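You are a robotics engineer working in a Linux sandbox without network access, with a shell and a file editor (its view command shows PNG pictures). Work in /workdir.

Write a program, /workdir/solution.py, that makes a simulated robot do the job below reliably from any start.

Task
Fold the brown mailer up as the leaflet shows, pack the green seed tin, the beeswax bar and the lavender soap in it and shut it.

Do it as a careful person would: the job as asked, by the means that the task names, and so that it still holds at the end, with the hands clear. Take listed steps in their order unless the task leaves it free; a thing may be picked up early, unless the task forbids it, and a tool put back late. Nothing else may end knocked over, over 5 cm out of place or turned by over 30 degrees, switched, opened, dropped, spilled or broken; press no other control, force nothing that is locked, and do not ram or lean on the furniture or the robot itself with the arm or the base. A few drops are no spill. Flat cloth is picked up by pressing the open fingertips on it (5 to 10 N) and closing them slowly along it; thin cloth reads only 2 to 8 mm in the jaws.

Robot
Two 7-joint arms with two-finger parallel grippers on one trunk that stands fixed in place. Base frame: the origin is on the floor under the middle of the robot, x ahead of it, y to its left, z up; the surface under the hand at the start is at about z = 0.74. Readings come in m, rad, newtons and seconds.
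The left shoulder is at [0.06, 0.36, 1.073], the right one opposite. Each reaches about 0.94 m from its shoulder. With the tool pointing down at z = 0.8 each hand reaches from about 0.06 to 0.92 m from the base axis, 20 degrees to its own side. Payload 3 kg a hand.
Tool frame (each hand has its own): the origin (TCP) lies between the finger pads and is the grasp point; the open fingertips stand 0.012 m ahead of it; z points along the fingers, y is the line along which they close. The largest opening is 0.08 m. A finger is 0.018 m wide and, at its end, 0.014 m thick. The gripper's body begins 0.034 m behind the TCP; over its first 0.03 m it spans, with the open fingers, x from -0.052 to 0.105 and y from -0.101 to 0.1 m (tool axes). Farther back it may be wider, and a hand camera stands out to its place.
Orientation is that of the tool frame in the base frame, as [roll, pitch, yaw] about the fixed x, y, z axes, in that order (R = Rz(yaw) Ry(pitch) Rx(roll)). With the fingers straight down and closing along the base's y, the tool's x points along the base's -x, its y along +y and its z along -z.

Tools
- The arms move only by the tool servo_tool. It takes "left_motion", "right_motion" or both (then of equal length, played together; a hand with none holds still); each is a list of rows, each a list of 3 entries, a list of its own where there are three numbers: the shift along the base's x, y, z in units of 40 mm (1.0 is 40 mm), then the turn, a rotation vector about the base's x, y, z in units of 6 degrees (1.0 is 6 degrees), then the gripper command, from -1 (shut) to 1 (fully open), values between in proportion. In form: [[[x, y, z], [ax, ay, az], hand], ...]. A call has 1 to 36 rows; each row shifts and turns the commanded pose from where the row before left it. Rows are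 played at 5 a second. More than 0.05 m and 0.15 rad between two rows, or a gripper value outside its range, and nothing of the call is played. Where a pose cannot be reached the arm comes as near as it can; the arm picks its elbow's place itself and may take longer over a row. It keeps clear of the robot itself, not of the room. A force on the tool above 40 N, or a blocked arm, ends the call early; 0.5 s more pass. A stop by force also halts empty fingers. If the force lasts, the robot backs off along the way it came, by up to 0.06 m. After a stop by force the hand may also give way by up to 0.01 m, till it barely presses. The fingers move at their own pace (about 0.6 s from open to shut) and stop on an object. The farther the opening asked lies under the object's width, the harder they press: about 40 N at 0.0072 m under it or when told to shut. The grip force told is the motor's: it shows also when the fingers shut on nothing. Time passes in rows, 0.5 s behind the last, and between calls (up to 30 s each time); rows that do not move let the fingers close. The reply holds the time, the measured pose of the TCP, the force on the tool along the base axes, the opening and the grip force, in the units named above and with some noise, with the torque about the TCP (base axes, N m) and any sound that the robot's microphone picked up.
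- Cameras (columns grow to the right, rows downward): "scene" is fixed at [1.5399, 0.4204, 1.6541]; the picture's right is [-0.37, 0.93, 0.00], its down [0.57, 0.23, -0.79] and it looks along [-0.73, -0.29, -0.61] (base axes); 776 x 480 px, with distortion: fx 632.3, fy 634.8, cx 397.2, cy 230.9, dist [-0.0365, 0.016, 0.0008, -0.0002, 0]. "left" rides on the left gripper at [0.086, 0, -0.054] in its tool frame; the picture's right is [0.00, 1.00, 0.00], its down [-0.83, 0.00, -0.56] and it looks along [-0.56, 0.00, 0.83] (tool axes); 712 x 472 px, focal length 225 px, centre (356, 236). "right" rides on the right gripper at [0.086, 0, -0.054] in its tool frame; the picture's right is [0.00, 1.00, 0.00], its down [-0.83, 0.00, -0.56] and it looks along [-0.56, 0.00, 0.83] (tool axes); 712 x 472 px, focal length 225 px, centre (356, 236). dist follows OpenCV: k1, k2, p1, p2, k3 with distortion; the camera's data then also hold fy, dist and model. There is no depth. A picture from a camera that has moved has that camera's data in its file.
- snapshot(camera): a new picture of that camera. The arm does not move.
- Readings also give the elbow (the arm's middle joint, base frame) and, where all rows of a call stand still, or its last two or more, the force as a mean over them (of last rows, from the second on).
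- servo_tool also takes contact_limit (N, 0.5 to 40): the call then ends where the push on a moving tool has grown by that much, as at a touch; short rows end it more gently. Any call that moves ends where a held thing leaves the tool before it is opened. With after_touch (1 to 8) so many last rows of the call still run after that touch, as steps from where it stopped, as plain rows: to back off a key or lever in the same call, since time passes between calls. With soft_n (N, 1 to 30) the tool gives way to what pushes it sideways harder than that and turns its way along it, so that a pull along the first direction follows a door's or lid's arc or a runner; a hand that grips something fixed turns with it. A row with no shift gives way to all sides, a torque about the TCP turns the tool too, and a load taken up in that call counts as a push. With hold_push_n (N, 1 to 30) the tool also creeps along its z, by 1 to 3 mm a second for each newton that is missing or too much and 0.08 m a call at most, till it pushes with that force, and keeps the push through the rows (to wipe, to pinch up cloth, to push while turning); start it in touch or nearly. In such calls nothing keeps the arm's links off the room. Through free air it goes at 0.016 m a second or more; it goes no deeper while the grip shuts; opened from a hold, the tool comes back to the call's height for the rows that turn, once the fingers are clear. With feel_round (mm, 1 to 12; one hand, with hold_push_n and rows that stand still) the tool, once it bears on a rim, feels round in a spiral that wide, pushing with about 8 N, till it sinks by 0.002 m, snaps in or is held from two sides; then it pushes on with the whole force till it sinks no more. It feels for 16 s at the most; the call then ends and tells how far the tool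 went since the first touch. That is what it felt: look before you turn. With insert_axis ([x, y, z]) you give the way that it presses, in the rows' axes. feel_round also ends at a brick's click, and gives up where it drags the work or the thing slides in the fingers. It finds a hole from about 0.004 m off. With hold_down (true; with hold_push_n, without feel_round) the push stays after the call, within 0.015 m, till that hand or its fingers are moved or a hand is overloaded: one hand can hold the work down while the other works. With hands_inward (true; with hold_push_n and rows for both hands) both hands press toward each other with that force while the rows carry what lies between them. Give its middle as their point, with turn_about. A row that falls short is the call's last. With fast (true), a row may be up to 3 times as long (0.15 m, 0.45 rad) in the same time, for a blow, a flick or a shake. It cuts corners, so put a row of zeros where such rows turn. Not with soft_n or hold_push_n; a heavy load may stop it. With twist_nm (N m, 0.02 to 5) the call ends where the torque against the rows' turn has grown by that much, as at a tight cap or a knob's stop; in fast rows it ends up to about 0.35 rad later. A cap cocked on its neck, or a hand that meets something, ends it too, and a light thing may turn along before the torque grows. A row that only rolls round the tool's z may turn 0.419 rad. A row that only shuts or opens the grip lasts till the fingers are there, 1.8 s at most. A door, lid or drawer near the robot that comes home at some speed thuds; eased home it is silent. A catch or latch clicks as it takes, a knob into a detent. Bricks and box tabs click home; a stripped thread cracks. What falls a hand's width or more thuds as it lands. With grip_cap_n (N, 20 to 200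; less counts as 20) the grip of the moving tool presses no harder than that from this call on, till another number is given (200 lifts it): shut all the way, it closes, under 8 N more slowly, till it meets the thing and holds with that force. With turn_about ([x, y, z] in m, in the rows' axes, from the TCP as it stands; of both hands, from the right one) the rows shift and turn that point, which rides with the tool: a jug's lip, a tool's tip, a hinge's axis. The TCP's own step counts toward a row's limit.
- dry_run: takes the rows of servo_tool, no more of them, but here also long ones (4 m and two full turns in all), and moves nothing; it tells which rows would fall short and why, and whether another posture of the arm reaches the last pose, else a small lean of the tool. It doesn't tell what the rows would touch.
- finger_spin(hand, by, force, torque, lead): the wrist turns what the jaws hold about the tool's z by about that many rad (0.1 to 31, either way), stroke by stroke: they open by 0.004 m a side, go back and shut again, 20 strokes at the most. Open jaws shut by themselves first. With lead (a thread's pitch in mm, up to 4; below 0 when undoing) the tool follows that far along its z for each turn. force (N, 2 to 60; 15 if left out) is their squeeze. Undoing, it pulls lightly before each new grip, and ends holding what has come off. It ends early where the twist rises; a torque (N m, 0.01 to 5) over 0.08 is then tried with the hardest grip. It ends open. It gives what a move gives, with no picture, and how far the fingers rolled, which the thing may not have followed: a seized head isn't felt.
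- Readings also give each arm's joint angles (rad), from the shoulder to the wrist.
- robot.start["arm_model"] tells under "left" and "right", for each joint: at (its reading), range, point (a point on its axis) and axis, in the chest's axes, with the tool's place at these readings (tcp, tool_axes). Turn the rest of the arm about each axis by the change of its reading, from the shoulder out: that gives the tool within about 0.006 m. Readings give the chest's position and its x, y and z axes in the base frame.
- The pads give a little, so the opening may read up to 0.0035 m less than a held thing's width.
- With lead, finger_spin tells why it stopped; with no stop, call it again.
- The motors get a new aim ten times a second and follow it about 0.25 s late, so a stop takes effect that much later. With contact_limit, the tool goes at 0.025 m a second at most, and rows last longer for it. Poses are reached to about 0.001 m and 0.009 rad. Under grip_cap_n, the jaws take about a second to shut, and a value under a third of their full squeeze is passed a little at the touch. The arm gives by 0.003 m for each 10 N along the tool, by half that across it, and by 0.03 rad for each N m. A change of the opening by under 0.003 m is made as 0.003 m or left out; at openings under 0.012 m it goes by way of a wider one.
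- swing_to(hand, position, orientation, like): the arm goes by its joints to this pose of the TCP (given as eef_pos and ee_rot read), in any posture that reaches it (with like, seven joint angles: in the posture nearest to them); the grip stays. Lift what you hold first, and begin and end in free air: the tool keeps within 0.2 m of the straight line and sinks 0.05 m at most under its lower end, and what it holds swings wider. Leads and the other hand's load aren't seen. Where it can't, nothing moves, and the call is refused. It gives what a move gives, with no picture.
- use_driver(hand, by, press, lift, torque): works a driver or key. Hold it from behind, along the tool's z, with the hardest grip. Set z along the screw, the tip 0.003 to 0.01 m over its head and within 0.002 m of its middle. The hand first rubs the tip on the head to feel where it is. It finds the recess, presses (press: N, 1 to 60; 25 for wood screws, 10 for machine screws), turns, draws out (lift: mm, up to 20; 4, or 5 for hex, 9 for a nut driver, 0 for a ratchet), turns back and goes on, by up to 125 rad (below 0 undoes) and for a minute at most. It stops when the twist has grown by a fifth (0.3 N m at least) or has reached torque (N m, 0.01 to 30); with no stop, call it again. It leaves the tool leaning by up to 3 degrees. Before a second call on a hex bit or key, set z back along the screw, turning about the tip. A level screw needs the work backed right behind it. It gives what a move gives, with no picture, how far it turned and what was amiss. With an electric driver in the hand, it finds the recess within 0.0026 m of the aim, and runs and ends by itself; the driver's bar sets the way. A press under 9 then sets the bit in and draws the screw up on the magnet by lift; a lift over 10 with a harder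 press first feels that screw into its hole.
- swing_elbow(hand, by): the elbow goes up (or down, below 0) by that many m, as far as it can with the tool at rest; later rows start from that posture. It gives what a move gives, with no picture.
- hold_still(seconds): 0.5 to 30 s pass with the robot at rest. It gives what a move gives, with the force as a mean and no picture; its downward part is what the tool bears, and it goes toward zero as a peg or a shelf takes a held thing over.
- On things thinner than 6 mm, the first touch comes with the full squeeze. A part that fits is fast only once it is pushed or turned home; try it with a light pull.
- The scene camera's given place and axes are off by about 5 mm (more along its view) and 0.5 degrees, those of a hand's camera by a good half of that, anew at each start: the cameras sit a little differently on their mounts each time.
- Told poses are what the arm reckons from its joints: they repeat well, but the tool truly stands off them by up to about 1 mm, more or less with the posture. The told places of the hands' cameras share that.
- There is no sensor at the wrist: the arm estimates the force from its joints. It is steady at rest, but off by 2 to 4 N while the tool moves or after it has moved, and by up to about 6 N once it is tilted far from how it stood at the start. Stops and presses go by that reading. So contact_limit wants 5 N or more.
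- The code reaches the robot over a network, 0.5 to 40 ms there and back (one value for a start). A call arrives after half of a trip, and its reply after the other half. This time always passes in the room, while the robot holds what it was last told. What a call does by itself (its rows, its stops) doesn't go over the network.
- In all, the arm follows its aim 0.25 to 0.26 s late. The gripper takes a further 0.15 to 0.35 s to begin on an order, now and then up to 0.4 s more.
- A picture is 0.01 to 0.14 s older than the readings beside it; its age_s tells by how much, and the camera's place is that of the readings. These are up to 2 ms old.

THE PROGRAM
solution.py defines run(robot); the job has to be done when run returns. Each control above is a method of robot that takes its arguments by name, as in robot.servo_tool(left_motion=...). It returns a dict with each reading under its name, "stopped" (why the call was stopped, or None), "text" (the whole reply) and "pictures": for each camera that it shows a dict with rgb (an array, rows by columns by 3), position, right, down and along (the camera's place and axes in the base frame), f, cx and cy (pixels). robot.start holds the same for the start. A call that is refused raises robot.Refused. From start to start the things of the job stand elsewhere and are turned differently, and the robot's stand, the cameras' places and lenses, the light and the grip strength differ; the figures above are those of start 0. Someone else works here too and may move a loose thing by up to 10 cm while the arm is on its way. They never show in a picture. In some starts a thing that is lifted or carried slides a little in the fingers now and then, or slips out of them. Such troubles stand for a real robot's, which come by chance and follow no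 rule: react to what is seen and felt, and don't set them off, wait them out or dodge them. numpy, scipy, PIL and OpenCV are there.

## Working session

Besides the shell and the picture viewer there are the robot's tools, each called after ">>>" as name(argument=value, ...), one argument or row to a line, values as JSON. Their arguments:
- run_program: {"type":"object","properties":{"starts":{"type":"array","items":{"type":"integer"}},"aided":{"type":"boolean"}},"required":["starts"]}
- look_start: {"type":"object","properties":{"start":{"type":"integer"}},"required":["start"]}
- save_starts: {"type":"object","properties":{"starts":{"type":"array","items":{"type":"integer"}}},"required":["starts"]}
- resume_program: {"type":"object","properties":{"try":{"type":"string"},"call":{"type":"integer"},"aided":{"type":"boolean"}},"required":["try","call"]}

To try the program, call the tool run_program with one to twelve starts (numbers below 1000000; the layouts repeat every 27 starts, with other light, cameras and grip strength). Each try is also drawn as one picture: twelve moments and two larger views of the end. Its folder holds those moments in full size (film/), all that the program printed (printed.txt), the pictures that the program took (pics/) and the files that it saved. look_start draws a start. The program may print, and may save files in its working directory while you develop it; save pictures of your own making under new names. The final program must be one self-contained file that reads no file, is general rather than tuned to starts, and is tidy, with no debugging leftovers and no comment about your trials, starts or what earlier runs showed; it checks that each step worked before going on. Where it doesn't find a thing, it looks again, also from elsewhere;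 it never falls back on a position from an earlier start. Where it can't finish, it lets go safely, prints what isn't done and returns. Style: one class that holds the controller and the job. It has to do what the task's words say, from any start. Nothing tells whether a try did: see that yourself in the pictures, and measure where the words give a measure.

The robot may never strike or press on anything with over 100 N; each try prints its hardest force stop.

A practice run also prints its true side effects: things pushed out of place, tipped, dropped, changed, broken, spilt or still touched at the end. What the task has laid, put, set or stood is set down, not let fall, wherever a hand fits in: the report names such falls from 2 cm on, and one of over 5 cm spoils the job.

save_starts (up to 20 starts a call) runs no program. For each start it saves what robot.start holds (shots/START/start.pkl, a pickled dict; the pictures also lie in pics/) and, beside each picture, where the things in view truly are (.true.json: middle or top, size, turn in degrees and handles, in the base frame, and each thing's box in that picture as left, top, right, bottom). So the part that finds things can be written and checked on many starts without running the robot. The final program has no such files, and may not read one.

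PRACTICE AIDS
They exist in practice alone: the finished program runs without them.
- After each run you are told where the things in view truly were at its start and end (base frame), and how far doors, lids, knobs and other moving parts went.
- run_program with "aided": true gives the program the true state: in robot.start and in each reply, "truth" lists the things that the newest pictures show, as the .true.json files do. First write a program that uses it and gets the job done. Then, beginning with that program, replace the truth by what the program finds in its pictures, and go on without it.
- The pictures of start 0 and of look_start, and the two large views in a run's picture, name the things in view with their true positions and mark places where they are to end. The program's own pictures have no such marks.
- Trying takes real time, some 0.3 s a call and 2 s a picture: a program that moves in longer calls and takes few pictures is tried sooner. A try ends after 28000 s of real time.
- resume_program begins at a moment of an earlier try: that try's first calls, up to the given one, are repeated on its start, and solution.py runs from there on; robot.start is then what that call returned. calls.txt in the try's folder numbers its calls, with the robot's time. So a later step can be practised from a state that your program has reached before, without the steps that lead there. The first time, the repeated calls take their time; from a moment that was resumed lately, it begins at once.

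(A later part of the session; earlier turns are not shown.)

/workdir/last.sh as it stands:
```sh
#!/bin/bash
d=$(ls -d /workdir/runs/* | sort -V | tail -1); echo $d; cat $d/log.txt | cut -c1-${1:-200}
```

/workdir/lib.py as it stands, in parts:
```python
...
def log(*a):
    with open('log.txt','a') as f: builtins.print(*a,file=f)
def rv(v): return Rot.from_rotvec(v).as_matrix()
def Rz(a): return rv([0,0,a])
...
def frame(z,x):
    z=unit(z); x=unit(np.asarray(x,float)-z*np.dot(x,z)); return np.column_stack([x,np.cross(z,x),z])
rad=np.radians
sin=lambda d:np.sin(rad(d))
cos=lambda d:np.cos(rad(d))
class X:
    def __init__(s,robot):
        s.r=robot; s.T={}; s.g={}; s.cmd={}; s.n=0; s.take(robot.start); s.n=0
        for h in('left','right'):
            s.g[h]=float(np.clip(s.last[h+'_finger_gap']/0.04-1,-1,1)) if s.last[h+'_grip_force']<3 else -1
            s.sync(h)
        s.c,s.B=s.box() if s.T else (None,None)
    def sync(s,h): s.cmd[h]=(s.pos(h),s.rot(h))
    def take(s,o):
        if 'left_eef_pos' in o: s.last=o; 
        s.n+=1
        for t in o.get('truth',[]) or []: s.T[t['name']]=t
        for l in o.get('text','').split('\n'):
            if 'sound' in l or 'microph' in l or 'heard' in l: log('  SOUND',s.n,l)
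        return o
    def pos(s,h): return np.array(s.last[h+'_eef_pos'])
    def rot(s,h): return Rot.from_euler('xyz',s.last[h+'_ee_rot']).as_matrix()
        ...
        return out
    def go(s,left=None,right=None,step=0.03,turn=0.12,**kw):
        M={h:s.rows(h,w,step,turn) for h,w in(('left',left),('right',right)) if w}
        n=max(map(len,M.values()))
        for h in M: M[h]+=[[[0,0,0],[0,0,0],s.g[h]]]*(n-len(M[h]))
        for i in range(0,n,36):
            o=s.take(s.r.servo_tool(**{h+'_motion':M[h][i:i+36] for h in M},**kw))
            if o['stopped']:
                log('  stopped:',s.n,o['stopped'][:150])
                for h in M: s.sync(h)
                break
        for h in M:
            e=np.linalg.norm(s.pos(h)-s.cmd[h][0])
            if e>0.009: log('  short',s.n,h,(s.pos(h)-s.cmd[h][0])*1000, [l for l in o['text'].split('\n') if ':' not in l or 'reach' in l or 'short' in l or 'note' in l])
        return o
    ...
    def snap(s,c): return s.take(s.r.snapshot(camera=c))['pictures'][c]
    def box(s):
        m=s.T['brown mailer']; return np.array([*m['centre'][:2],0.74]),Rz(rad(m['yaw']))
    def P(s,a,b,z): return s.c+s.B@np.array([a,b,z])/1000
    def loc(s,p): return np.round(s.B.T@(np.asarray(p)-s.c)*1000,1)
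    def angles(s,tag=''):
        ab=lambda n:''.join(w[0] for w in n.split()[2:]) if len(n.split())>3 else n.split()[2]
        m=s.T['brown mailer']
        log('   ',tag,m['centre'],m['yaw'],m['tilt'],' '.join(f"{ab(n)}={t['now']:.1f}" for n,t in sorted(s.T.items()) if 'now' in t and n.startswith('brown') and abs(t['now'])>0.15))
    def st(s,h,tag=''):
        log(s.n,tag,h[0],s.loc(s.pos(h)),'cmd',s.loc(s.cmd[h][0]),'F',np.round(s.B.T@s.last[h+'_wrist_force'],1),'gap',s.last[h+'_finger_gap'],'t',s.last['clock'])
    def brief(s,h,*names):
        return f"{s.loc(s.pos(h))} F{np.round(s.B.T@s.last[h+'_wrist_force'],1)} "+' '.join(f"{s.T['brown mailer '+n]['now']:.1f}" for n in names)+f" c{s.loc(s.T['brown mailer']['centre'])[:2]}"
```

```bash
cd /workdir; python3 - <<'E'
s=open('lib.py').read()
s=s.replace("""                log('  stopped:',s.n,o['stopped'][:150])
""","""                if 'as much as was asked' not in o['stopped']:
                    log('  stopped:',s.n,o['stopped'][:150]); s.angles()
                    if not ok: raise Abort()
""").replace("turn=0.12,**kw","turn=0.12,ok=False,**kw").replace("class X:","class Abort(Exception): pass\ndef guarded(f):\n    def run(robot):\n        try: f(robot)\n        except Abort: log('ABORT')\n    return run\nclass X:")
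open('lib.py','w').write(s)
E
cat > solution.py <<'E'
import sys,os
sys.path.insert(0,'/workdir')
from lib import *
@guarded
def run(robot):
    x=X(robot); P=x.P; B=x.B
    def ori(tilt,side):
        t=rad(tilt); return B@frame([0,-side*np.sin(t),-np.cos(t)],[0,side,0])
    fw=lambda:x.T['brown mailer front wall']['now']
    RL=ori(5,-1)
    x.go(left=[(P(22,-124,14),RL),(P(22,-115,14),RL)],step=0.004)
    def tip(a,r):
        R=ori(np.clip(5+(a-15)*0.3,5,20),-1)
        c=P(22,-51.5-r*cos(a)-1.5*sin(a),1.5+r*sin(a)-1.5*cos(a))
        return (c-R@np.array([-0.0095,0,0.005 if a<70 else 0.010]),R)
    def push(a1,hold=0):
        a0=fw()-5
        x.go(left=[tip(a0,72),tip(a0,56)],step=0.01)
        x.go(left=[tip(a,56 if a<70 else 50) for a in np.arange(a0+5,a1,8)]+[tip(a1,56 if a1<70 else 50)],step=0.02); m=fw()
        if hold: x.take(robot.hold_still(seconds=hold))
        f=x.B.T@x.last['left_wrist_force']
        x.go(left=[tip(a,56 if a<70 else 50) for a in np.arange(a1,a1*0.4,-8)]+[tip(a1*0.4,72)],step=0.02); r=fw()
        x.take(robot.hold_still(seconds=3)); log('to',m,'hold',hold,'F',f,'->',r,fw())
    push(45);push(45);push(45,10);push(60);push(60,20);push(90);push(90);push(90,20)
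    x.snap('scene')
E
```

```text
(no output)
```

>>> resume_program(
  try="013_start0",
  call=38,
  aided=true,
)

```text
start 0: the program ran to its end; ended at 161 s after 37 calls; force stops 0; side effects: swap box is still touched; picture: runs/015_start0/film.png
truly, at the start (base frame, m): brown mailer middle [0.638, -0.013, 0.741], turned 174.0 degrees; green seed tin middle [0.896, -0.129, 0.748], turned -173.0 degrees; brown mailer inside top [0.637, -0.017, 0.743], turned 174.0 degrees; beeswax bar middle [0.81, -0.166, 0.748], turned -101.0 degrees; lavender soap middle [0.43, 0.097, 0.749], turned -162.0 degrees; mailer leaflet middle [0.482, -0.362, 0.873], turned 177.0 degrees; brown mailer right front ear middle [0.533, 0.077, 0.741], turned to -0.0 degrees (shut 90.0, open 0.0); brown mailer right wall top middle [0.483, 0.002, 0.741], turned to -0.0 degrees (shut 90.0, open 0.0); brown mailer right outer wall middle [0.516, -0.001, 0.741], turned to -0.0 degrees (shut 90.0, open 0.0); brown mailer right inner wall middle [0.452, 0.006, 0.741], turned to -0.0 degrees (shut 90.0, open 0.0); brown mailer front wall middle [0.645, 0.067, 0.741], turned to 0.0 degrees (shut 90.0, open 0.0); brown mailer right lid wing middle [0.519, -0.162, 0.741], turned to 0.0 degrees (shut 90.0, open 0.0); brown mailer tuck flap middle [0.615, -0.246, 0.741], turned to -0.0 degrees (shut 90.0, open 0.0); brown mailer lid middle [0.622, -0.171, 0.741], turned to -0.0 degrees (shut 90.0, open 0.0); brown mailer right back ear middle [0.518, -0.08, 0.741], turned to 0.0 degrees (shut 90.0, open 0.0); brown mailer back wall middle [0.63, -0.093, 0.741], turned to -0.0 degrees (shut 90.0, open 0.0)
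truly, at the end (base frame, m): brown mailer middle [0.641, -0.008, 0.741], turned 174.0 degrees; green seed tin middle [0.896, -0.129, 0.748], turned -173.0 degrees; brown mailer inside top [0.64, -0.012, 0.743], turned 174.0 degrees; beeswax bar middle [0.81, -0.166, 0.748], turned -101.0 degrees; lavender soap middle [0.43, 0.097, 0.749], turned -162.0 degrees; brown mailer front wall middle [0.648, 0.061, 0.764], turned to 52.7 degrees (shut 90.0, open 0.0); brown mailer left front ear middle [0.759, 0.049, 0.763], turned to 0.0 degrees (shut 90.0, open 0.0); brown mailer left outer wall middle [0.763, -0.02, 0.741], turned to 0.0 degrees (shut 90.0, open 0.0); brown mailer right front ear middle [0.536, 0.071, 0.763], turned to 0.0 degrees (shut 90.0, open 0.0); brown mailer back wall middle [0.633, -0.088, 0.741], turned to -0.0 degrees (shut 90.0, open 0.0); brown mailer left wall top middle [0.795, -0.023, 0.742], turned to -0.0 degrees (shut 90.0, open 0.0); brown mailer left back ear middle [0.745, -0.098, 0.742], turned to 0.0 degrees (shut 90.0, open 0.0); brown mailer right outer wall middle [0.519, 0.004, 0.741], turned to 0.0 degrees (shut 90.0, open 0.0); brown mailer left inner wall middle [0.826, -0.026, 0.742], turned to -0.0 degrees (shut 90.0, open 0.0); brown mailer right back ear middle [0.521, -0.076, 0.742], turned to 0.0 degrees (shut 90.0, open 0.0); brown mailer right wall top middle [0.487, 0.007, 0.742], turned to -0.0 degrees (shut 90.0, open 0.0)
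truly, parts that move: brown mailer right front ear turns from 90 (shut) to 0 (open) degrees: -0 at the start, -0 to -0 on the way, 0 at the end; brown mailer right wall top turns from 90 (shut) to 0 (open) degrees: -0 at the start, -0 to -0 on the way, -0 at the end; brown mailer right outer wall turns from 90 (shut) to 0 (open) degrees: -0 at the start, -0 to -0 on the way, 0 at the end; brown mailer right inner wall turns from 90 (shut) to 0 (open) degrees: -0 at the start, -0 to -0 on the way, -0 at the end; brown mailer front wall turns from 90 (shut) to 0 (open) degrees: 0 at the start, 0 to 91.1 on the way, 52.7 at the end; brown mailer right lid wing turns from 90 (shut) to 0 (open) degrees: 0 at the start, 0 to 0 on the way, 0 at the end; brown mailer tuck flap turns from 90 (shut) to 0 (open) degrees: -0 at the start, -0 to -0 on the way, -0 at the end; brown mailer lid turns from 90 (shut) to 0 (open) degrees: -0 at the start, -0 to -0 on the way, -0 at the end
```

```bash
cd /workdir; ./last.sh
```

```text
/workdir/runs/015_start0
to 43.8 hold 0 F [-0.655 -4.292  0.2  ] -> 18.8 18.8
to 44.9 hold 0 F [ 2.2868 -3.5806 -0.4   ] -> 20.2 20.2
to 44.7 hold 10 F [ 1.24   -3.1878 -0.3   ] -> 24.1 24.1
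to 60.2 hold 0 F [-0.4453 -2.46   -1.5   ] -> 27.8 27.8
to 60.0 hold 20 F [-0.7281 -3.5958  0.    ] -> 33.7 33.7
to 89.9 hold 0 F [ 0.2401 -4.1979  1.4   ] -> 44.0 44.0
to 89.8 hold 0 F [ 0.0881 -5.6216  2.1   ] -> 46.2 46.2
to 90.8 hold 20 F [ 0.591  -2.7533  1.2   ] -> 52.7 52.7
```

```bash
cd /workdir
cat > solution.py <<'E'
import sys,os
sys.path.insert(0,'/workdir')
from lib import *
@guarded
def run(robot):
    x=X(robot); P=x.P; B=x.B
    cam=np.array([0.086,0,-0.054])
    look=frame([-0.35,0,-0.93],[-1,0,0]); look=frame([0.0,0,-1],[-1,0,0])
    look=rv([0,rad(20),0])@look
    log(look)
    x.go(right=[([0.45,-0.3,1.15],x.rot('right'))])
    for p in((140,-60,125),(140,50,125),(110,160,125),(90,220,125),(20,-60,125)):
        x.go(left=[(P(*p)-look@cam,look)]); x.st('left'); x.snap('left')
    json.dump([x.c.tolist(),x.B.tolist()],open('box.json','w'))
E
```

```text
(no output)
```

>>> run_program(
  starts=[10],
  aided=true,
)

```text
start 10: the program ran to its end; ended at 11 s after 11 calls; force stops 0; side effects: none; picture: runs/016_start10/film.png
truly, at the start (base frame, m): brown mailer middle [0.545, 0.191, 0.741], turned 180.0 degrees; green seed tin middle [0.851, 0.013, 0.748], turned 18.0 degrees; brown mailer inside top [0.545, 0.187, 0.743], turned 180.0 degrees; beeswax bar middle [0.904, 0.13, 0.748], turned 138.0 degrees; lavender soap middle [0.284, 0.092, 0.749], turned 176.0 degrees; mailer leaflet middle [0.582, -0.213, 0.873], turned -179.0 degrees; brown mailer tuck flap middle [0.545, -0.043, 0.741], turned to -0.0 degrees (shut 90.0, open 0.0); brown mailer right lid wing middle [0.442, 0.032, 0.741], turned to 0.0 degrees (shut 90.0, open 0.0); brown mailer lid middle [0.545, 0.032, 0.741], turned to -0.0 degrees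 (shut 90.0, open 0.0); brown mailer front wall middle [0.545, 0.271, 0.741], turned to 0.0 degrees (shut 90.0, open 0.0); brown mailer right back ear middle [0.433, 0.112, 0.741], turned to 0.0 degrees (shut 90.0, open 0.0); brown mailer back wall middle [0.545, 0.111, 0.741], turned to -0.0 degrees (shut 90.0, open 0.0); brown mailer right front ear middle [0.433, 0.27, 0.741], turned to -0.0 degrees (shut 90.0, open 0.0); brown mailer left lid wing middle [0.648, 0.031, 0.741], turned to 0.0 degrees (shut 90.0, open 0.0); brown mailer left front ear middle [0.658, 0.27, 0.741], turned to -0.0 degrees (shut 90.0, open 0.0); brown mailer right outer wall middle [0.423, 0.191, 0.741], turned to -0.0 degrees (shut 90.0, open 0.0)
truly, at the end (base frame, m): brown mailer middle [0.545, 0.191, 0.741], turned 180.0 degrees; green seed tin middle [0.851, 0.013, 0.748], turned 18.0 degrees; brown mailer inside top [0.545, 0.187, 0.743], turned 180.0 degrees; beeswax bar middle [0.904, 0.13, 0.748], turned 138.0 degrees; lavender soap middle [0.284, 0.092, 0.749], turned 176.0 degrees; brown mailer front wall middle [0.545, 0.271, 0.741], turned to 0.0 degrees (shut 90.0, open 0.0); brown mailer left front ear middle [0.658, 0.27, 0.741], turned to -0.0 degrees (shut 90.0, open 0.0); brown mailer left outer wall middle [0.668, 0.191, 0.741], turned to -0.0 degrees (shut 90.0, open 0.0); brown mailer left wall top middle [0.7, 0.191, 0.741], turned to -0.0 degrees (shut 90.0, open 0.0); brown mailer back wall middle [0.545, 0.111, 0.741], turned to -0.0 degrees (shut 90.0, open 0.0); brown mailer right front ear middle [0.433, 0.27, 0.741], turned to -0.0 degrees (shut 90.0, open 0.0); brown mailer left back ear middle [0.658, 0.112, 0.741], turned to 0.0 degrees (shut 90.0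, open 0.0); brown mailer left inner wall middle [0.732, 0.191, 0.741], turned to -0.0 degrees (shut 90.0, open 0.0); brown mailer right outer wall middle [0.423, 0.191, 0.741], turned to -0.0 degrees (shut 90.0, open 0.0); brown mailer right wall top middle [0.39, 0.191, 0.741], turned to -0.0 degrees (shut 90.0, open 0.0); brown mailer right back ear middle [0.433, 0.112, 0.741], turned to 0.0 degrees (shut 90.0, open 0.0)
truly, parts that move: brown mailer tuck flap turns from 90 (shut) to 0 (open) degrees: -0 at the start, -0 to -0 on the way, -0 at the end; brown mailer right lid wing turns from 90 (shut) to 0 (open) degrees: 0 at the start, 0 to 0 on the way, 0 at the end; brown mailer lid turns from 90 (shut) to 0 (open) degrees: -0 at the start, -0 to -0 on the way, -0 at the end; brown mailer front wall turns from 90 (shut) to 0 (open) degrees: 0 at the start, 0 to 0 on the way, 0 at the end; brown mailer right back ear turns from 90 (shut) to 0 (open) degrees: 0 at the start, 0 to 0 on the way, 0 at the end; brown mailer back wall turns from 90 (shut) to 0 (open) degrees: -0 at the start, -0 to -0 on the way, -0 at the end; brown mailer right front ear turns from 90 (shut) to 0 (open) degrees: -0 at the start, -0 to -0 on the way, -0 at the end; brown mailer left lid wing turns from 90 (shut) to 0 (open) degrees: 0 at the start, 0 to 0 on the way, 0 at the end
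```

```bash
cd /workdir; ./last.sh; cat > rect.py <<'E'
import json,glob,sys,numpy as np,cv2
d=sorted(glob.glob('runs/*'))[-1]
c,B=map(np.array,json.load(open(d+'/box.json')))
fs=sorted(glob.glob(d+'/pics/0*_left.png'))[1:]
def rect(f,x0,x1,y0,y1,s=6):
    J=json.load(open(f[:-3]+'json')); im=cv2.imread(f)
    X,Y=np.meshgrid(np.arange(x0,x1,1/s),np.arange(y1,y0,-1/s))
    P=np.stack([X,Y,0*X+3],-1)/1000@B.T+c-J['position']
    z=P@J['along'];u=J['f']*(P@J['right'])/z+J['cx'];v=J['f']*(P@J['down'])/z+J['cy']
    o=cv2.remap(im,(u-.5).astype('f4'),(v-.5).astype('f4'),cv2.INTER_CUBIC)
    for a in range(int(np.ceil(x0/10))*10,x1,10):
        cv2.line(o,((a-x0)*s,0),((a-x0)*s,8),(255,255,255)); cv2.putText(o,str(a),((a-x0)*s-10,20),0,.35,(255,255,255))
        for b in range(int(np.ceil(y0/10))*10,y1,10): cv2.circle(o,((a-x0)*s,(y1-b)*s),1,(255,0,0),-1)
    for b in range(int(np.ceil(y0/10))*10,y1,10): cv2.putText(o,str(b),(0,(y1-b)*s+4),0,.35,(255,255,255))
    return o
a=rect(fs[0],60,230,-120,20); b=rect(fs[2],60,150,40,180)
cv2.imwrite('pics/l.png',np.hstack([a,b]))
E
python3 rect.py
```

```text
/workdir/runs/016_start10
[[-0.9397  0.     -0.342 ]
 [ 0.      1.      0.    ]
 [ 0.342   0.     -0.9397]]
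2  l [ 78.1 -59.4  45. ] cmd [ 77.7 -60.   44.8] F [ 3.8 -1.3  0.8] gap 0.08 t 5.0
4  l [78.8 50.  44.6] cmd [77.7 50.  44.8] F [ 2.9 -3.1  1.4] gap 0.08 t 6.4
6  l [ 48.  159.5  45.2] cmd [ 47.7 160.   44.8] F [ 0.8 -2.9  0.7] gap 0.08 t 7.7
8  l [ 27.8 219.5  44.9] cmd [ 27.7 220.   44.8] F [ 1.9 -2.4  0.2] gap 0.08 t 8.8
10  l [-42.3 -60.4  44.8] cmd [-42.3 -60.   44.8] F [ 2.3 -1.1 -2.1] gap 0.08 t 11.3
```

View /workdir/pics/l.png

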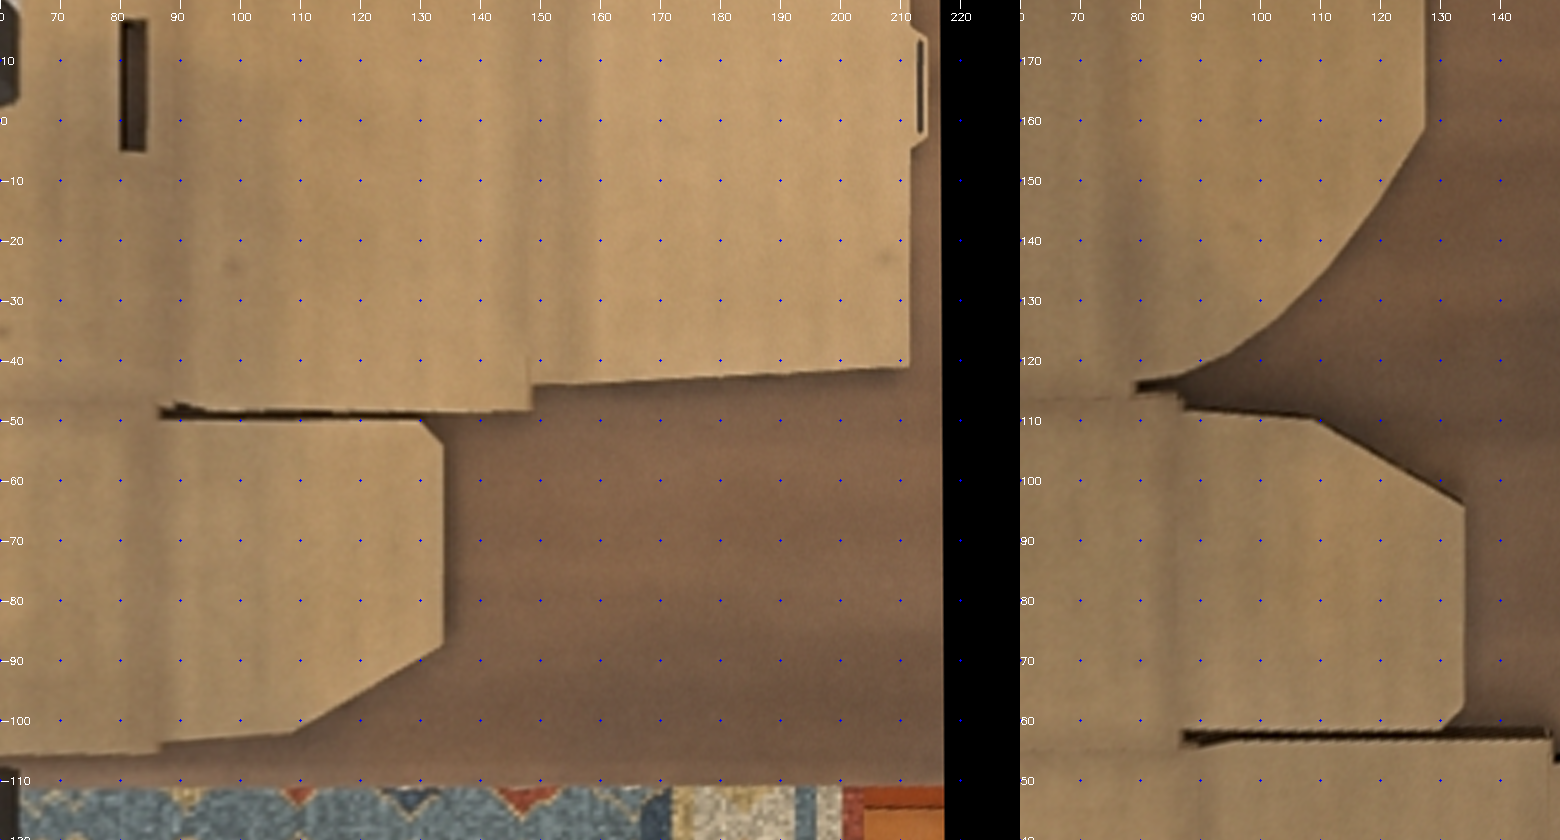

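```bash
cd /workdir
cat > solution.py <<'E'
import sys,os
sys.path.insert(0,'/workdir')
from lib import *
@guarded
def run(robot):
    x=X(robot); P=x.P; B=x.B
    RH=B@frame([0,0,-1],[-1,0,0])
    RH=rv(B@[0,rad(-12),0])@RH
    x.go(right=[([0.55,-0.12,1.05],x.rot('right'))])
    x.go(left=[(P(-20,0,150),x.rot('left')),(P(-20,0,100),RH),(P(-20,0,22),RH)])
    x.go(left=[x.cmd['left']]*4,hold_push_n=25,hold_down=True); x.st('left','hold')
    n='brown mailer right outer wall'
    def lean(R,t): return rv(B@[0,rad(t),0])@R
    side=B@frame([0,0,-1],[1,0,0]); pad=B@frame([0,0,-1],[0,1,0])
    for tag,R,g,off,yy in(('side',side,0,9.6,0),('back',lean(pad,0),-1,14,25),('pad',lean(pad,3),1,-40,25)):
        e=214.6+off
        x.go(right=[(P(e+10,yy,130),R,g),(P(e+6,yy,25),R,g)])
        x.go(right=[(P(e+6,yy,5),R)],contact_limit=5); z0=x.loc(x.pos('right'))[2]; log(tag,'z0',z0)
        for dz in(0,0.7,1.4,2.1):
            x.go(right=[(P(e+6,yy,z0+dz),R)])
            x.go(right=[(P(e-6,yy,z0+dz),R)],contact_limit=5); log(dz,x.brief('right'))
        x.go(right=[(P(e+6,yy,z0+8),R)]);x.go(right=[(P(e+6,yy,z0),R)])
        x.go(right=[(P(e-6,yy,z0),R)],contact_limit=5); e0=x.loc(x.pos('right'))[0]
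        x.go(right=[(P(e0-3.5,yy,z0-0.5),R)]*2)
        for a in(3,6,9,12):
            x.go(right=[(P(e0-3.5-121*(1-cos(a)),yy,z0+121*sin(a)),R)],step=0.003); log(a,x.brief('right','right outer wall','right wall top','right inner wall'))
            if x.T[n]['now']<1: break
        x.go(right=[(P(e+10,yy,z0+30),R)]); x.angles('rel')
        x.go(right=[(P(e+10,yy,130),R)])
E
```

```text
(no output)
```

>>> run_program(
  starts=[0],
  aided=true,
)

```text
start 0: the program ran to its end; ended at 73 s after 55 calls; force stops 0; side effects: none; picture: runs/017_start0/film.png
truly, at the start (base frame, m): brown mailer middle [0.638, -0.013, 0.741], turned 174.0 degrees; green seed tin middle [0.896, -0.129, 0.748], turned -173.0 degrees; brown mailer inside top [0.637, -0.017, 0.743], turned 174.0 degrees; beeswax bar middle [0.81, -0.166, 0.748], turned -101.0 degrees; lavender soap middle [0.43, 0.097, 0.749], turned -162.0 degrees; mailer leaflet middle [0.482, -0.362, 0.873], turned 177.0 degrees; brown mailer right front ear middle [0.533, 0.077, 0.741], turned to -0.0 degrees (shut 90.0, open 0.0); brown mailer right wall top middle [0.483, 0.002, 0.741], turned to -0.0 degrees (shut 90.0, open 0.0); brown mailer right outer wall middle [0.516, -0.001, 0.741], turned to -0.0 degrees (shut 90.0, open 0.0); brown mailer right inner wall middle [0.452, 0.006, 0.741], turned to -0.0 degrees (shut 90.0, open 0.0); brown mailer front wall middle [0.645, 0.067, 0.741], turned to 0.0 degrees (shut 90.0, open 0.0); brown mailer right lid wing middle [0.519, -0.162, 0.741], turned to 0.0 degrees (shut 90.0, open 0.0); brown mailer tuck flap middle [0.615, -0.246, 0.741], turned to -0.0 degrees (shut 90.0, open 0.0); brown mailer lid middle [0.622, -0.171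, 0.741], turned to -0.0 degrees (shut 90.0, open 0.0); brown mailer right back ear middle [0.518, -0.08, 0.741], turned to 0.0 degrees (shut 90.0, open 0.0); brown mailer back wall middle [0.63, -0.093, 0.741], turned to -0.0 degrees (shut 90.0, open 0.0)
truly, at the end (base frame, m): brown mailer middle [0.638, -0.013, 0.741], turned 174.0 degrees; green seed tin middle [0.896, -0.129, 0.748], turned -173.0 degrees; brown mailer inside top [0.637, -0.017, 0.743], turned 174.0 degrees; beeswax bar middle [0.81, -0.166, 0.748], turned -101.0 degrees; lavender soap middle [0.43, 0.097, 0.749], turned -162.0 degrees; brown mailer front wall middle [0.645, 0.067, 0.741], turned to 0.0 degrees (shut 90.0, open 0.0); brown mailer back wall middle [0.63, -0.093, 0.741], turned to -0.0 degrees (shut 90.0, open 0.0); brown mailer left outer wall middle [0.759, -0.025, 0.741], turned to -0.0 degrees (shut 90.0, open 0.0); brown mailer right outer wall middle [0.516, -0.001, 0.741], turned to -0.0 degrees (shut 90.0, open 0.0); brown mailer left front ear middle [0.757, 0.055, 0.741], turned to -0.0 degrees (shut 90.0, open 0.0); brown mailer right front ear middle [0.533, 0.077, 0.741], turned to -0.0 degrees (shut 90.0, open 0.0); brown mailer left back ear middle [0.742, -0.102, 0.741], turned to 0.0 degrees (shut 90.0, open 0.0); brown mailer right back ear middle [0.518, -0.08, 0.741], turned to 0.0 degrees (shut 90.0, open 0.0); brown mailer left wall top middle [0.792, -0.028, 0.741], turned to -0.0 degrees (shut 90.0, open 0.0); brown mailer right wall top middle [0.483, 0.002, 0.741], turned to -0.0 degrees (shut 90.0, open 0.0); brown mailer lid middle [0.622, -0.171, 0.741], turned to -0.0 degrees (shut 90.0, open 0.0)
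truly, parts that move: brown mailer right front ear turns from 90 (shut) to 0 (open) degrees: -0 at the start, -0 to -0 on the way, -0 at the end; brown mailer right wall top turns from 90 (shut) to 0 (open) degrees: -0 at the start, -0 to -0 on the way, -0 at the end; brown mailer right outer wall turns from 90 (shut) to 0 (open) degrees: -0 at the start, -0 to -0 on the way, -0 at the end; brown mailer right inner wall turns from 90 (shut) to 0 (open) degrees: -0 at the start, -0 to -0 on the way, -0 at the end; brown mailer front wall turns from 90 (shut) to 0 (open) degrees: 0 at the start, 0 to 0 on the way, 0 at the end; brown mailer right lid wing turns from 90 (shut) to 0 (open) degrees: 0 at the start, 0 to 0 on the way, 0 at the end; brown mailer tuck flap turns from 90 (shut) to 0 (open) degrees: -0 at the start, -0 to -0 on the way, -0 at the end; brown mailer lid turns from 90 (shut) to 0 (open) degrees: -0 at the start, -0 to -0 on the way, -0 at the end
```

```bash
cd /workdir; ./last.sh
```

```text
/workdir/runs/017_start0
  short 3 left [-17.1904  16.9906 113.9   ] []
  short 4 left [-16.9904  16.9906  90.3   ] []
4 hold l [ -1.3 -15.1 112.3] cmd [-20.   0.  22.] F [-0.2 -0.6  1. ] gap 0.0799 t 8.2
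  short 5 right [ 131.3389 -122.9625  273.4   ] ['right hand out of reach, approached as far as the arm can: row 1 (row 1: the arm would meet the other arm; short by 0.012 m and 0.0 rad)']
  short 6 right [ 131.4389 -122.4625  276.7   ] ['right hand out of reach, approached as far as the arm can: row 1 (row 1: the arm would meet the other arm; short by 0.004 m and 0.0 rad)']
side z0 281.7
  short 7 right [ 131.6389 -122.7625  277.1   ] []
  short 8 right [ 131.4047 -123.2081  277.1   ] []
0 [ 74.6 108.8 558.8] F[0.1 1.3 1.1]  c[0. 0.]
  short 9 right [ 132.1389 -122.8625  276.7   ] []
  short 10 right [ 131.0047 -122.9081  277.    ] []
0.7 [ 75.1 108.5 559.4] F[-0.   1.   1.8]  c[0. 0.]
  short 11 right [ 131.5389 -122.7625  276.8   ] []
  short 12 right [ 131.0047 -122.6081  277.5   ] []
1.4 [ 75.1 108.2 560.6] F[-0.6  0.5  0.8]  c[0. 0.]
  short 13 right [ 132.0389 -122.5625  276.9   ] []
  short 14 right [ 131.0047 -122.9081  277.4   ] []
2.1 [ 75.1 108.5 561.2] F[-0.3  1.2  1.8]  c[0. 0.]
  short 15 right [ 132.0389 -122.6625  276.2   ] []
  short 16 right [ 131.7389 -122.5625  276.7   ] []
  short 17 right [ 131.2047 -123.4081  277.5   ] []
  short 18 right [ 115.4094 -121.7529  276.    ] ['right hand out of reach, approached as far as the arm can: row 5 (row 5: the arm is stretched; short by 0.017 m and 0.0 rad)']
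  short 19 right [ 113.8445 -122.1355  270.9673] ['right hand out of reach, approached as far as the arm can: row 2 (row 2: the arm is stretched; short by 0.003 m and 0.0 rad)']
3 [-54.9 109.6 559. ] F[ 0.5 -0.1 -0.5] -0.0 -0.0 -0.0 c[0. 0.]
  short 20 right [ 114.117  -122.2806  270.9   ] []
    rel [0.638, -0.013, 0.741] 174.0 0 
  short 21 right [ 114.317  -122.4806  270.4   ] []
  short 22 right [ 113.928  -121.3593  271.2   ] []
  short 23 right [ 114.228  -121.5593  271.2   ] []
back z0 276.2
  short 24 right [ 114.028  -121.4593  271.2   ] []
  short 25 right [ 114.1938 -121.405   270.3   ] []
0 [ 96.3 133.8 546.5] F[-0.1  0.4 -1.1]  c[0. 0.]
  short 26 right [ 113.528  -121.6593  270.6   ] []
  short 27 right [ 113.5938 -121.705   270.7   ] []
0.7 [ 96.9 134.2 547.6] F[ 0.1 -0.2  0.2]  c[0. 0.]
  short 28 right [ 113.828  -121.8593  270.8   ] []
  short 29 right [ 113.7938 -121.605   270.8   ] []
1.4 [ 96.7 134.  548.4] F[-1.  -0.3  0.6]  c[0. 0.]
  short 30 right [ 114.428  -122.0593  269.9   ] []
  short 31 right [ 113.7938 -121.405   270.7   ] []
2.1 [ 96.7 133.8 549. ] F[1.2 0.7 0.9]  c[0. 0.]
  short 32 right [ 113.628  -122.1593  271.2   ] []
  short 33 right [ 114.428  -121.9593  271.5   ] []
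  short 34 right [ 113.5938 -121.905   270.7   ] []
  short 35 right [ 114.2016 -122.0999  270.4   ] []
  short 36 right [ 113.8366 -121.7826  271.0673] []
3 [-32.7 134.2 553.6] F[0.3 1.2 0.6] -0.0 -0.0 -0.0 c[0. 0.]
  short 37 right [ 114.4061 -121.4774  270.3   ] []
    rel [0.638, -0.013, 0.741] 174.0 0 
  short 38 right [ 114.1061 -121.9774  270.5   ] []
  short 39 right [ 113.6239 -121.4148  270.6   ] []
  short 40 right [ 114.2239 -121.9148  270.2   ] []
pad z0 275.2
  short 41 right [ 114.2239 -121.8148  270.5   ] []
  short 42 right [ 114.0896 -122.2605  270.7   ] []
0 [ 42.4 134.7 545.9] F[ 0.1 -0.2  1. ]  c[0. 0.]
  short 43 right [ 114.1239 -121.6148  270.1   ] []
  short 44 right [ 113.5896 -122.3605  270.3   ] []
0.7 [ 42.8 134.8 546.2] F[-0.6 -0.1  0.9]  c[0. 0.]
  short 45 right [ 114.5239 -121.6148  270.2   ] []
  short 46 right [ 113.5896 -122.1605  270.1   ] []
1.4 [ 42.9 134.6 546.7] F[0.  0.5 0.8]  c[0. 0.]
  short 47 right [ 114.8239 -121.8148  270.2   ] []
  short 48 right [ 114.4896 -121.7605  270.    ] []
2.1 [ 42.  134.1 547.3] F[0.6 0.7 0. ]  c[0. 0.]
  short 49 right [ 114.6239 -121.7148  270.2   ] []
  short 50 right [ 114.4239 -121.5148  270.3   ] []
  short 51 right [ 114.0896 -121.9605  270.5   ] []
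  short 52 right [ 114.5001 -121.6031  269.9   ] []
  short 53 right [ 113.3352 -122.6858  270.0673] []
3 [-86.8 135.2 551.6] F[1.1 1.7 0.2] -0.0 -0.0 -0.0 c[0. 0.]
  short 54 right [ 114.602  -122.0329  269.4   ] []
    rel [0.638, -0.013, 0.741] 174.0 0 
  short 55 right [ 113.902  -122.1329  270.5   ] []
```

```bash
cd /workdir; python3 - <<'E'
s=open('lib.py').read()
s=s.replace("if e>0.009: log(","if e>0.012 and not ok: s.bad=True\n            if e>0.012: log(").replace("        return o\n    def mv","        if s.bad: raise Abort()\n        return o\n    def mv").replace("s.r=robot;","s.r=robot; s.bad=False;")
s=s.replace("        s.n+=1\n","""        s.n+=1
        if 'left_eef_pos' in o:
            with open('joints.txt','a') as f: f.write(json.dumps([o[h+k] for h in('left','right') for k in('_eef_pos','_ee_rot','_joint angles')])+'\\n')
""")
open('lib.py','w').write(s)
E
cat > solution.py <<'E'
import sys,os
sys.path.insert(0,'/workdir')
from lib import *
@guarded
def run(robot):
    x=X(robot); P=x.P; B=x.B
    log(robot.dry_run(left_motion=[[[0,-8,0],[0,0,0],1],[[12,0,0],[0,0,0],1]]))
    log(robot.dry_run(left_motion=[[[0,1,0],[0,0,0],1]]))
    x.go(right=[([0.35,-0.45,1.15],x.rot('right'))])
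    x.go(left=[(P(-20,0,150),x.rot('left'))])
    RH=B@frame([0,0,-1],[-1,0,0]); RH=B@frame([0,0,-1],[1,0,0])
    # drag and twist
    for tag,at,W in(('base',(0,0),10),('side',(125,0),10)):
        x.c,x.B=x.box(); P=x.P; B=x.B; RH=B@frame([0,0,-1],[1,0,0])
        x.go(left=[(P(*at,60),RH),(P(*at,20),RH)])
        x.go(left=[x.cmd['left']]*3,hold_push_n=W); x.st('left'); x.sync('left'); x.angles(tag)
        p=x.pos('left')
        if tag=='base':
            x.go(left=[(p+[-0.02,0.04,0],RH)],step=0.01,hold_push_n=W); x.st('left'); x.angles('drag'); x.sync('left'); p=x.pos('left')
        x.go(left=[(p,Rz(rad(20 if tag=='base' else -15))@RH)],turn=0.05,hold_push_n=W); x.st('left'); x.angles('twist'); x.sync('left')
        x.go(left=[(x.pos('left')+[0,0,0.05],x.rot('left'))])
    # posture samples
    rng=np.random.default_rng(0)
    for i in range(14):
        t=rad(rng.uniform(0,45)); a=rng.uniform(0,6.28)
        R=rv([t*np.cos(a),t*np.sin(a),0])@Rz(rng.uniform(-2,2))@frame([0,0,-1],[-1,0,0])
        mid=frame([0,0,-1],[-1,0,0])
        x.go(left=[([0.5,0.15,0.92],mid),([rng.uniform(.35,.65),rng.uniform(0,.3),0.9],R)],step=0.045,turn=0.14,ok=True)
E
```

```text
(no output)
```

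>>> run_program(
  starts=[18],
  aided=true,
)

```text
start 18: the program ran to its end; ended at 15 s after 10 calls; force stops 1, the hardest at 40 N; side effects: none; picture: runs/018_start18/film.png
truly, at the start (base frame, m): brown mailer middle [0.575, 0.044, 0.741], turned 178.0 degrees; green seed tin middle [0.854, 0.013, 0.748], turned 99.0 degrees; brown mailer inside top [0.574, 0.04, 0.743], turned 178.0 degrees; beeswax bar middle [0.755, -0.164, 0.748], turned 63.0 degrees; lavender soap middle [0.279, 0.073, 0.749], turned -74.0 degrees; mailer leaflet middle [0.555, -0.358, 0.873], turned 180.0 degrees; brown mailer tuck flap middle [0.565, -0.191, 0.741], turned to -0.0 degrees (shut 90.0, open 0.0); brown mailer left lid wing middle [0.671, -0.12, 0.741], turned to 0.0 degrees (shut 90.0, open 0.0); brown mailer lid middle [0.568, -0.116, 0.741], turned to -0.0 degrees (shut 90.0, open 0.0); brown mailer front wall middle [0.578, 0.124, 0.741], turned to 0.0 degrees (shut 90.0, open 0.0); brown mailer left back ear middle [0.684, -0.04, 0.741], turned to 0.0 degrees (shut 90.0, open 0.0); brown mailer back wall middle [0.571, -0.037, 0.741], turned to -0.0 degrees (shut 90.0, open 0.0); brown mailer right front ear middle [0.465, 0.127, 0.741], turned to -0.0 degrees (shut 90.0, open 0.0); brown mailer right lid wing middle [0.465, -0.112, 0.741], turned to 0.0 degrees (shut 90.0, open 0.0); brown mailer left front ear middle [0.69, 0.118, 0.741], turned to -0.0 degrees (shut 90.0, open 0.0); brown mailer right outer wall middle [0.452, 0.049, 0.741], turned to -0.0 degrees (shut 90.0, open 0.0)
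truly, at the end (base frame, m): brown mailer middle [0.559, 0.071, 0.742], turned -180.0 degrees; green seed tin middle [0.854, 0.013, 0.748], turned 99.0 degrees; brown mailer inside top [0.559, 0.067, 0.743], turned -180.0 degrees; beeswax bar middle [0.755, -0.164, 0.748], turned 63.0 degrees; lavender soap middle [0.279, 0.073, 0.749], turned -74.0 degrees; brown mailer right outer wall middle [0.437, 0.07, 0.742], turned to -0.0 degrees (shut 90.0, open 0.0); brown mailer right wall top middle [0.404, 0.07, 0.742], turned to 0.3 degrees (shut 90.0, open 0.0); brown mailer right inner wall middle [0.373, 0.07, 0.742], turned to -0.0 degrees (shut 90.0, open 0.0); brown mailer right front ear middle [0.446, 0.149, 0.742], turned to -0.0 degrees (shut 90.0, open 0.0); brown mailer right back ear middle [0.447, -0.009, 0.742], turned to 0.0 degrees (shut 90.0, open 0.0); brown mailer front wall middle [0.559, 0.151, 0.742], turned to 0.0 degrees (shut 90.0, open 0.0); brown mailer back wall middle [0.56, -0.009, 0.742], turned to -0.0 degrees (shut 90.0, open 0.0); brown mailer right lid wing middle [0.457, -0.089, 0.742], turned to 0.0 degrees (shut 90.0, open 0.0); brown mailer lid middle [0.56, -0.088, 0.742], turned to 0.0 degrees (shut 90.0, open 0.0); brown mailer left outer wall middle [0.682, 0.072, 0.742], turned to 0.0 degrees (shut 90.0, open 0.0); brown mailer left front ear middle [0.671, 0.151, 0.742], turned to 0.0 degrees (shut 90.0, open 0.0)
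truly, parts that move: brown mailer tuck flap turns from 90 (shut) to 0 (open) degrees: -0 at the start, -0 to -0 on the way, -0 at the end; brown mailer left lid wing turns from 90 (shut) to 0 (open) degrees: 0 at the start, 0 to 0 on the way, 0 at the end; brown mailer lid turns from 90 (shut) to 0 (open) degrees: -0 at the start, -0 to -0 on the way, 0 at the end; brown mailer front wall turns from 90 (shut) to 0 (open) degrees: 0 at the start, 0 to 0 on the way, 0 at the end; brown mailer left back ear turns from 90 (shut) to 0 (open) degrees: 0 at the start, 0 to 0 on the way, 0 at the end; brown mailer back wall turns from 90 (shut) to 0 (open) degrees: -0 at the start, -0 to -0 on the way, -0 at the end; brown mailer right front ear turns from 90 (shut) to 0 (open) degrees: -0 at the start, -0 to -0 on the way, -0 at the end; brown mailer right lid wing turns from 90 (shut) to 0 (open) degrees: 0 at the start, 0 to 0 on the way, 0 at the end
```

```bash
cd /workdir; ./last.sh 700
```

```text
/workdir/runs/018_start18
{'stopped': None, 'text': 'left hand would fall short: row 1, 2 (row 1: the arm would meet the other arm; short by 0.077 m and 0.0 rad; no clear posture reaches the last pose from here)', 'left hand would fall short': 'row 1, 2 (row 1: the arm would meet the other arm; short by 0.077 m and 0.0 rad; no clear posture reaches the last pose from here)', 'truth': [{'name': 'brown mailer', 'centre': [0.575, 0.044, 0.741], 'size': [0.186, 0.103, 0.003], 'yaw': 178.0, 'tilt': 0, 'foot_top_z': [0.74, 0.743]}, {'name': 'green seed tin', 'centre': [0.854, 0.013, 0.748], 'size': [0.061, 0.043, 0.017], 'yaw': 99.0, 'tilt': 0, 'foot_top_z': [0.74, 0.757]}, {'name': 'brown mailer inside', 'top': [0.574, 0.
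{'stopped': None, 'text': 'every row is in reach', 'every row is in reach': '', 'truth': [{'name': 'brown mailer', 'centre': [0.575, 0.044, 0.741], 'size': [0.186, 0.103, 0.003], 'yaw': 178.0, 'tilt': 0, 'foot_top_z': [0.74, 0.743]}, {'name': 'green seed tin', 'centre': [0.854, 0.013, 0.748], 'size': [0.061, 0.043, 0.017], 'yaw': 99.0, 'tilt': 0, 'foot_top_z': [0.74, 0.757]}, {'name': 'brown mailer inside', 'top': [0.574, 0.04, 0.743], 'size': [0.142, 0.076], 'yaw': 178.0}, {'name': 'beeswax bar', 'centre': [0.755, -0.164, 0.748], 'size': [0.066, 0.034, 0.017], 'yaw': 63.0, 'tilt': 0, 'foot_top_z': [0.74, 0.757]}, {'name': 'lavender soap', 'centre': [0.279, 0.073, 0.749], 'size': [0.062, 0.0
4  l [ 0.3  0.2 15.5] cmd [ 0.  0. 20.] F [ 5.3 -3.2 12.2] gap 0.0799 t 8.5
    base [0.575, 0.043, 0.741] 178.0 0 
5  l [ 19.3 -36.8  15.4] cmd [ 21.7 -39.1  15.5] F [-0.8  5.6 11.7] gap 0.0799 t 10.0
    drag [0.562, 0.069, 0.741] 178.0 0 
6  l [ 19.4 -39.2  15.4] cmd [ 19.3 -36.8  15.4] F [-0.1 -1.3 10.5] gap 0.0797 t 12.1
    twist [0.56, 0.071, 0.741] -180.0 0 
  stopped: 8 stopped in row 7 (left hand): the force on the tool passed its limit at 40 N (the readings are from after the stop); the commanded pose is now the mea
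     [0.559, 0.071, 0.742] -180.0 0 rwt=0.3
ABORT
```

```bash
cd /workdir
cat >> lib.py <<'E'
    def off(s,h,v=(0,0,0.02)):
        s.sync(h); s.go(**{h:[(s.pos(h)+v,s.rot(h))]},ok=True); s.sync(h)
    def reloc(s): s.c,s.B=s.box()
E
cat > solution.py <<'E'
import sys,os
sys.path.insert(0,'/workdir')
from lib import *
@guarded
def run(robot):
    x=X(robot); P=x.P; B=x.B
    x.go(right=[([0.38,-0.33,1.15],x.rot('right'))])
    x.go(left=[(P(-20,0,150),x.rot('left'))])
    D=B@frame([0,0,-1],[1,0,0])
    for tag,R,g,z in(('vert',D,1,15.5),('shut',D,-1,15.5),('tilt y',rv(B@[0,rad(-20),0])@D,1,18),('tilt x open',rv(B@[rad(15),0,0])@D,0,25)):
      for d in(1,-1):
        x.reloc(); B=x.B
        x.go(left=[(P(0,0,45),R,g),(P(0,0,z+5),R)],step=0.015)
        x.go(left=[x.cmd['left']]*3,hold_push_n=10); x.sync('left')
        p=x.pos('left'); c0=np.array(x.T['brown mailer']['centre'])
        x.go(left=[(p+[0,0.03*d,0],R)],step=0.004,hold_push_n=10)
        log(tag,'hand',(x.pos('left')-p)*1000,'blank',(x.T['brown mailer']['centre']-c0)*1000,x.last['left_wrist_force'])
        x.off('left')
    x.reloc(); B=x.B
    RH=rv(B@[0,rad(12),0])@B@frame([0,0,-1],[-1,0,0])
    x.go(left=[(P(-40,0,100),B@frame([0,0,-1],[0,-1,0]),1),(P(-40,0,100),RH),(P(-40,0,22),RH)])
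    x.go(left=[x.cmd['left']]*4,hold_push_n=25,hold_down=True); x.st('left','hold'); x.reloc(); B=x.B
    n='brown mailer right outer wall'
    def lean(R,t): return rv(B@[0,rad(t),0])@R
    side=B@frame([0,0,-1],[1,0,0]); pad=B@frame([0,0,-1],[0,1,0])
    x.go(right=[([0.33,-0.1,1.0],side)])
    for tag,R,g,off,yy in(('side',side,0,9.6,0),('pad',lean(pad,3),1,-40,25),('back',pad,-1,14,25)):
        e=214.6+off
        x.go(right=[(P(e+10,yy,100),R,g),(P(e+6,yy,25),R,g)])
        x.go(right=[(P(e+6,yy,5),R)],contact_limit=5); z0=x.loc(x.pos('right'))[2]; log(tag,'z0',z0)
        for dz in(0,0.7,1.4,2.1):
            x.go(right=[(P(e+6,yy,z0+dz),R)])
            x.go(right=[(P(e-6,yy,z0+dz),R)],contact_limit=5); log(dz,x.brief('right'))
        x.go(right=[(P(e+6,yy,z0+8),R)]);x.go(right=[(P(e+6,yy,z0),R)])
        x.go(right=[(P(e-6,yy,z0),R)],contact_limit=5); e0=x.loc(x.pos('right'))[0]
        x.go(right=[(P(e0-3.5,yy,z0-0.5),R)]*2)
        for a in(3,6,9):
            x.go(right=[(P(e0-3.5-121*(1-cos(a)),yy,z0+121*sin(a)),R)],step=0.003); log(a,x.brief('right','right outer wall','right wall top','right inner wall'))
            if x.T[n]['now']<1: break
        x.go(right=[(P(e+10,yy,z0+30),R)]); x.angles('rel')
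        x.go(right=[(P(e+10,yy,100),R)])
E
```

```text
(no output)
```

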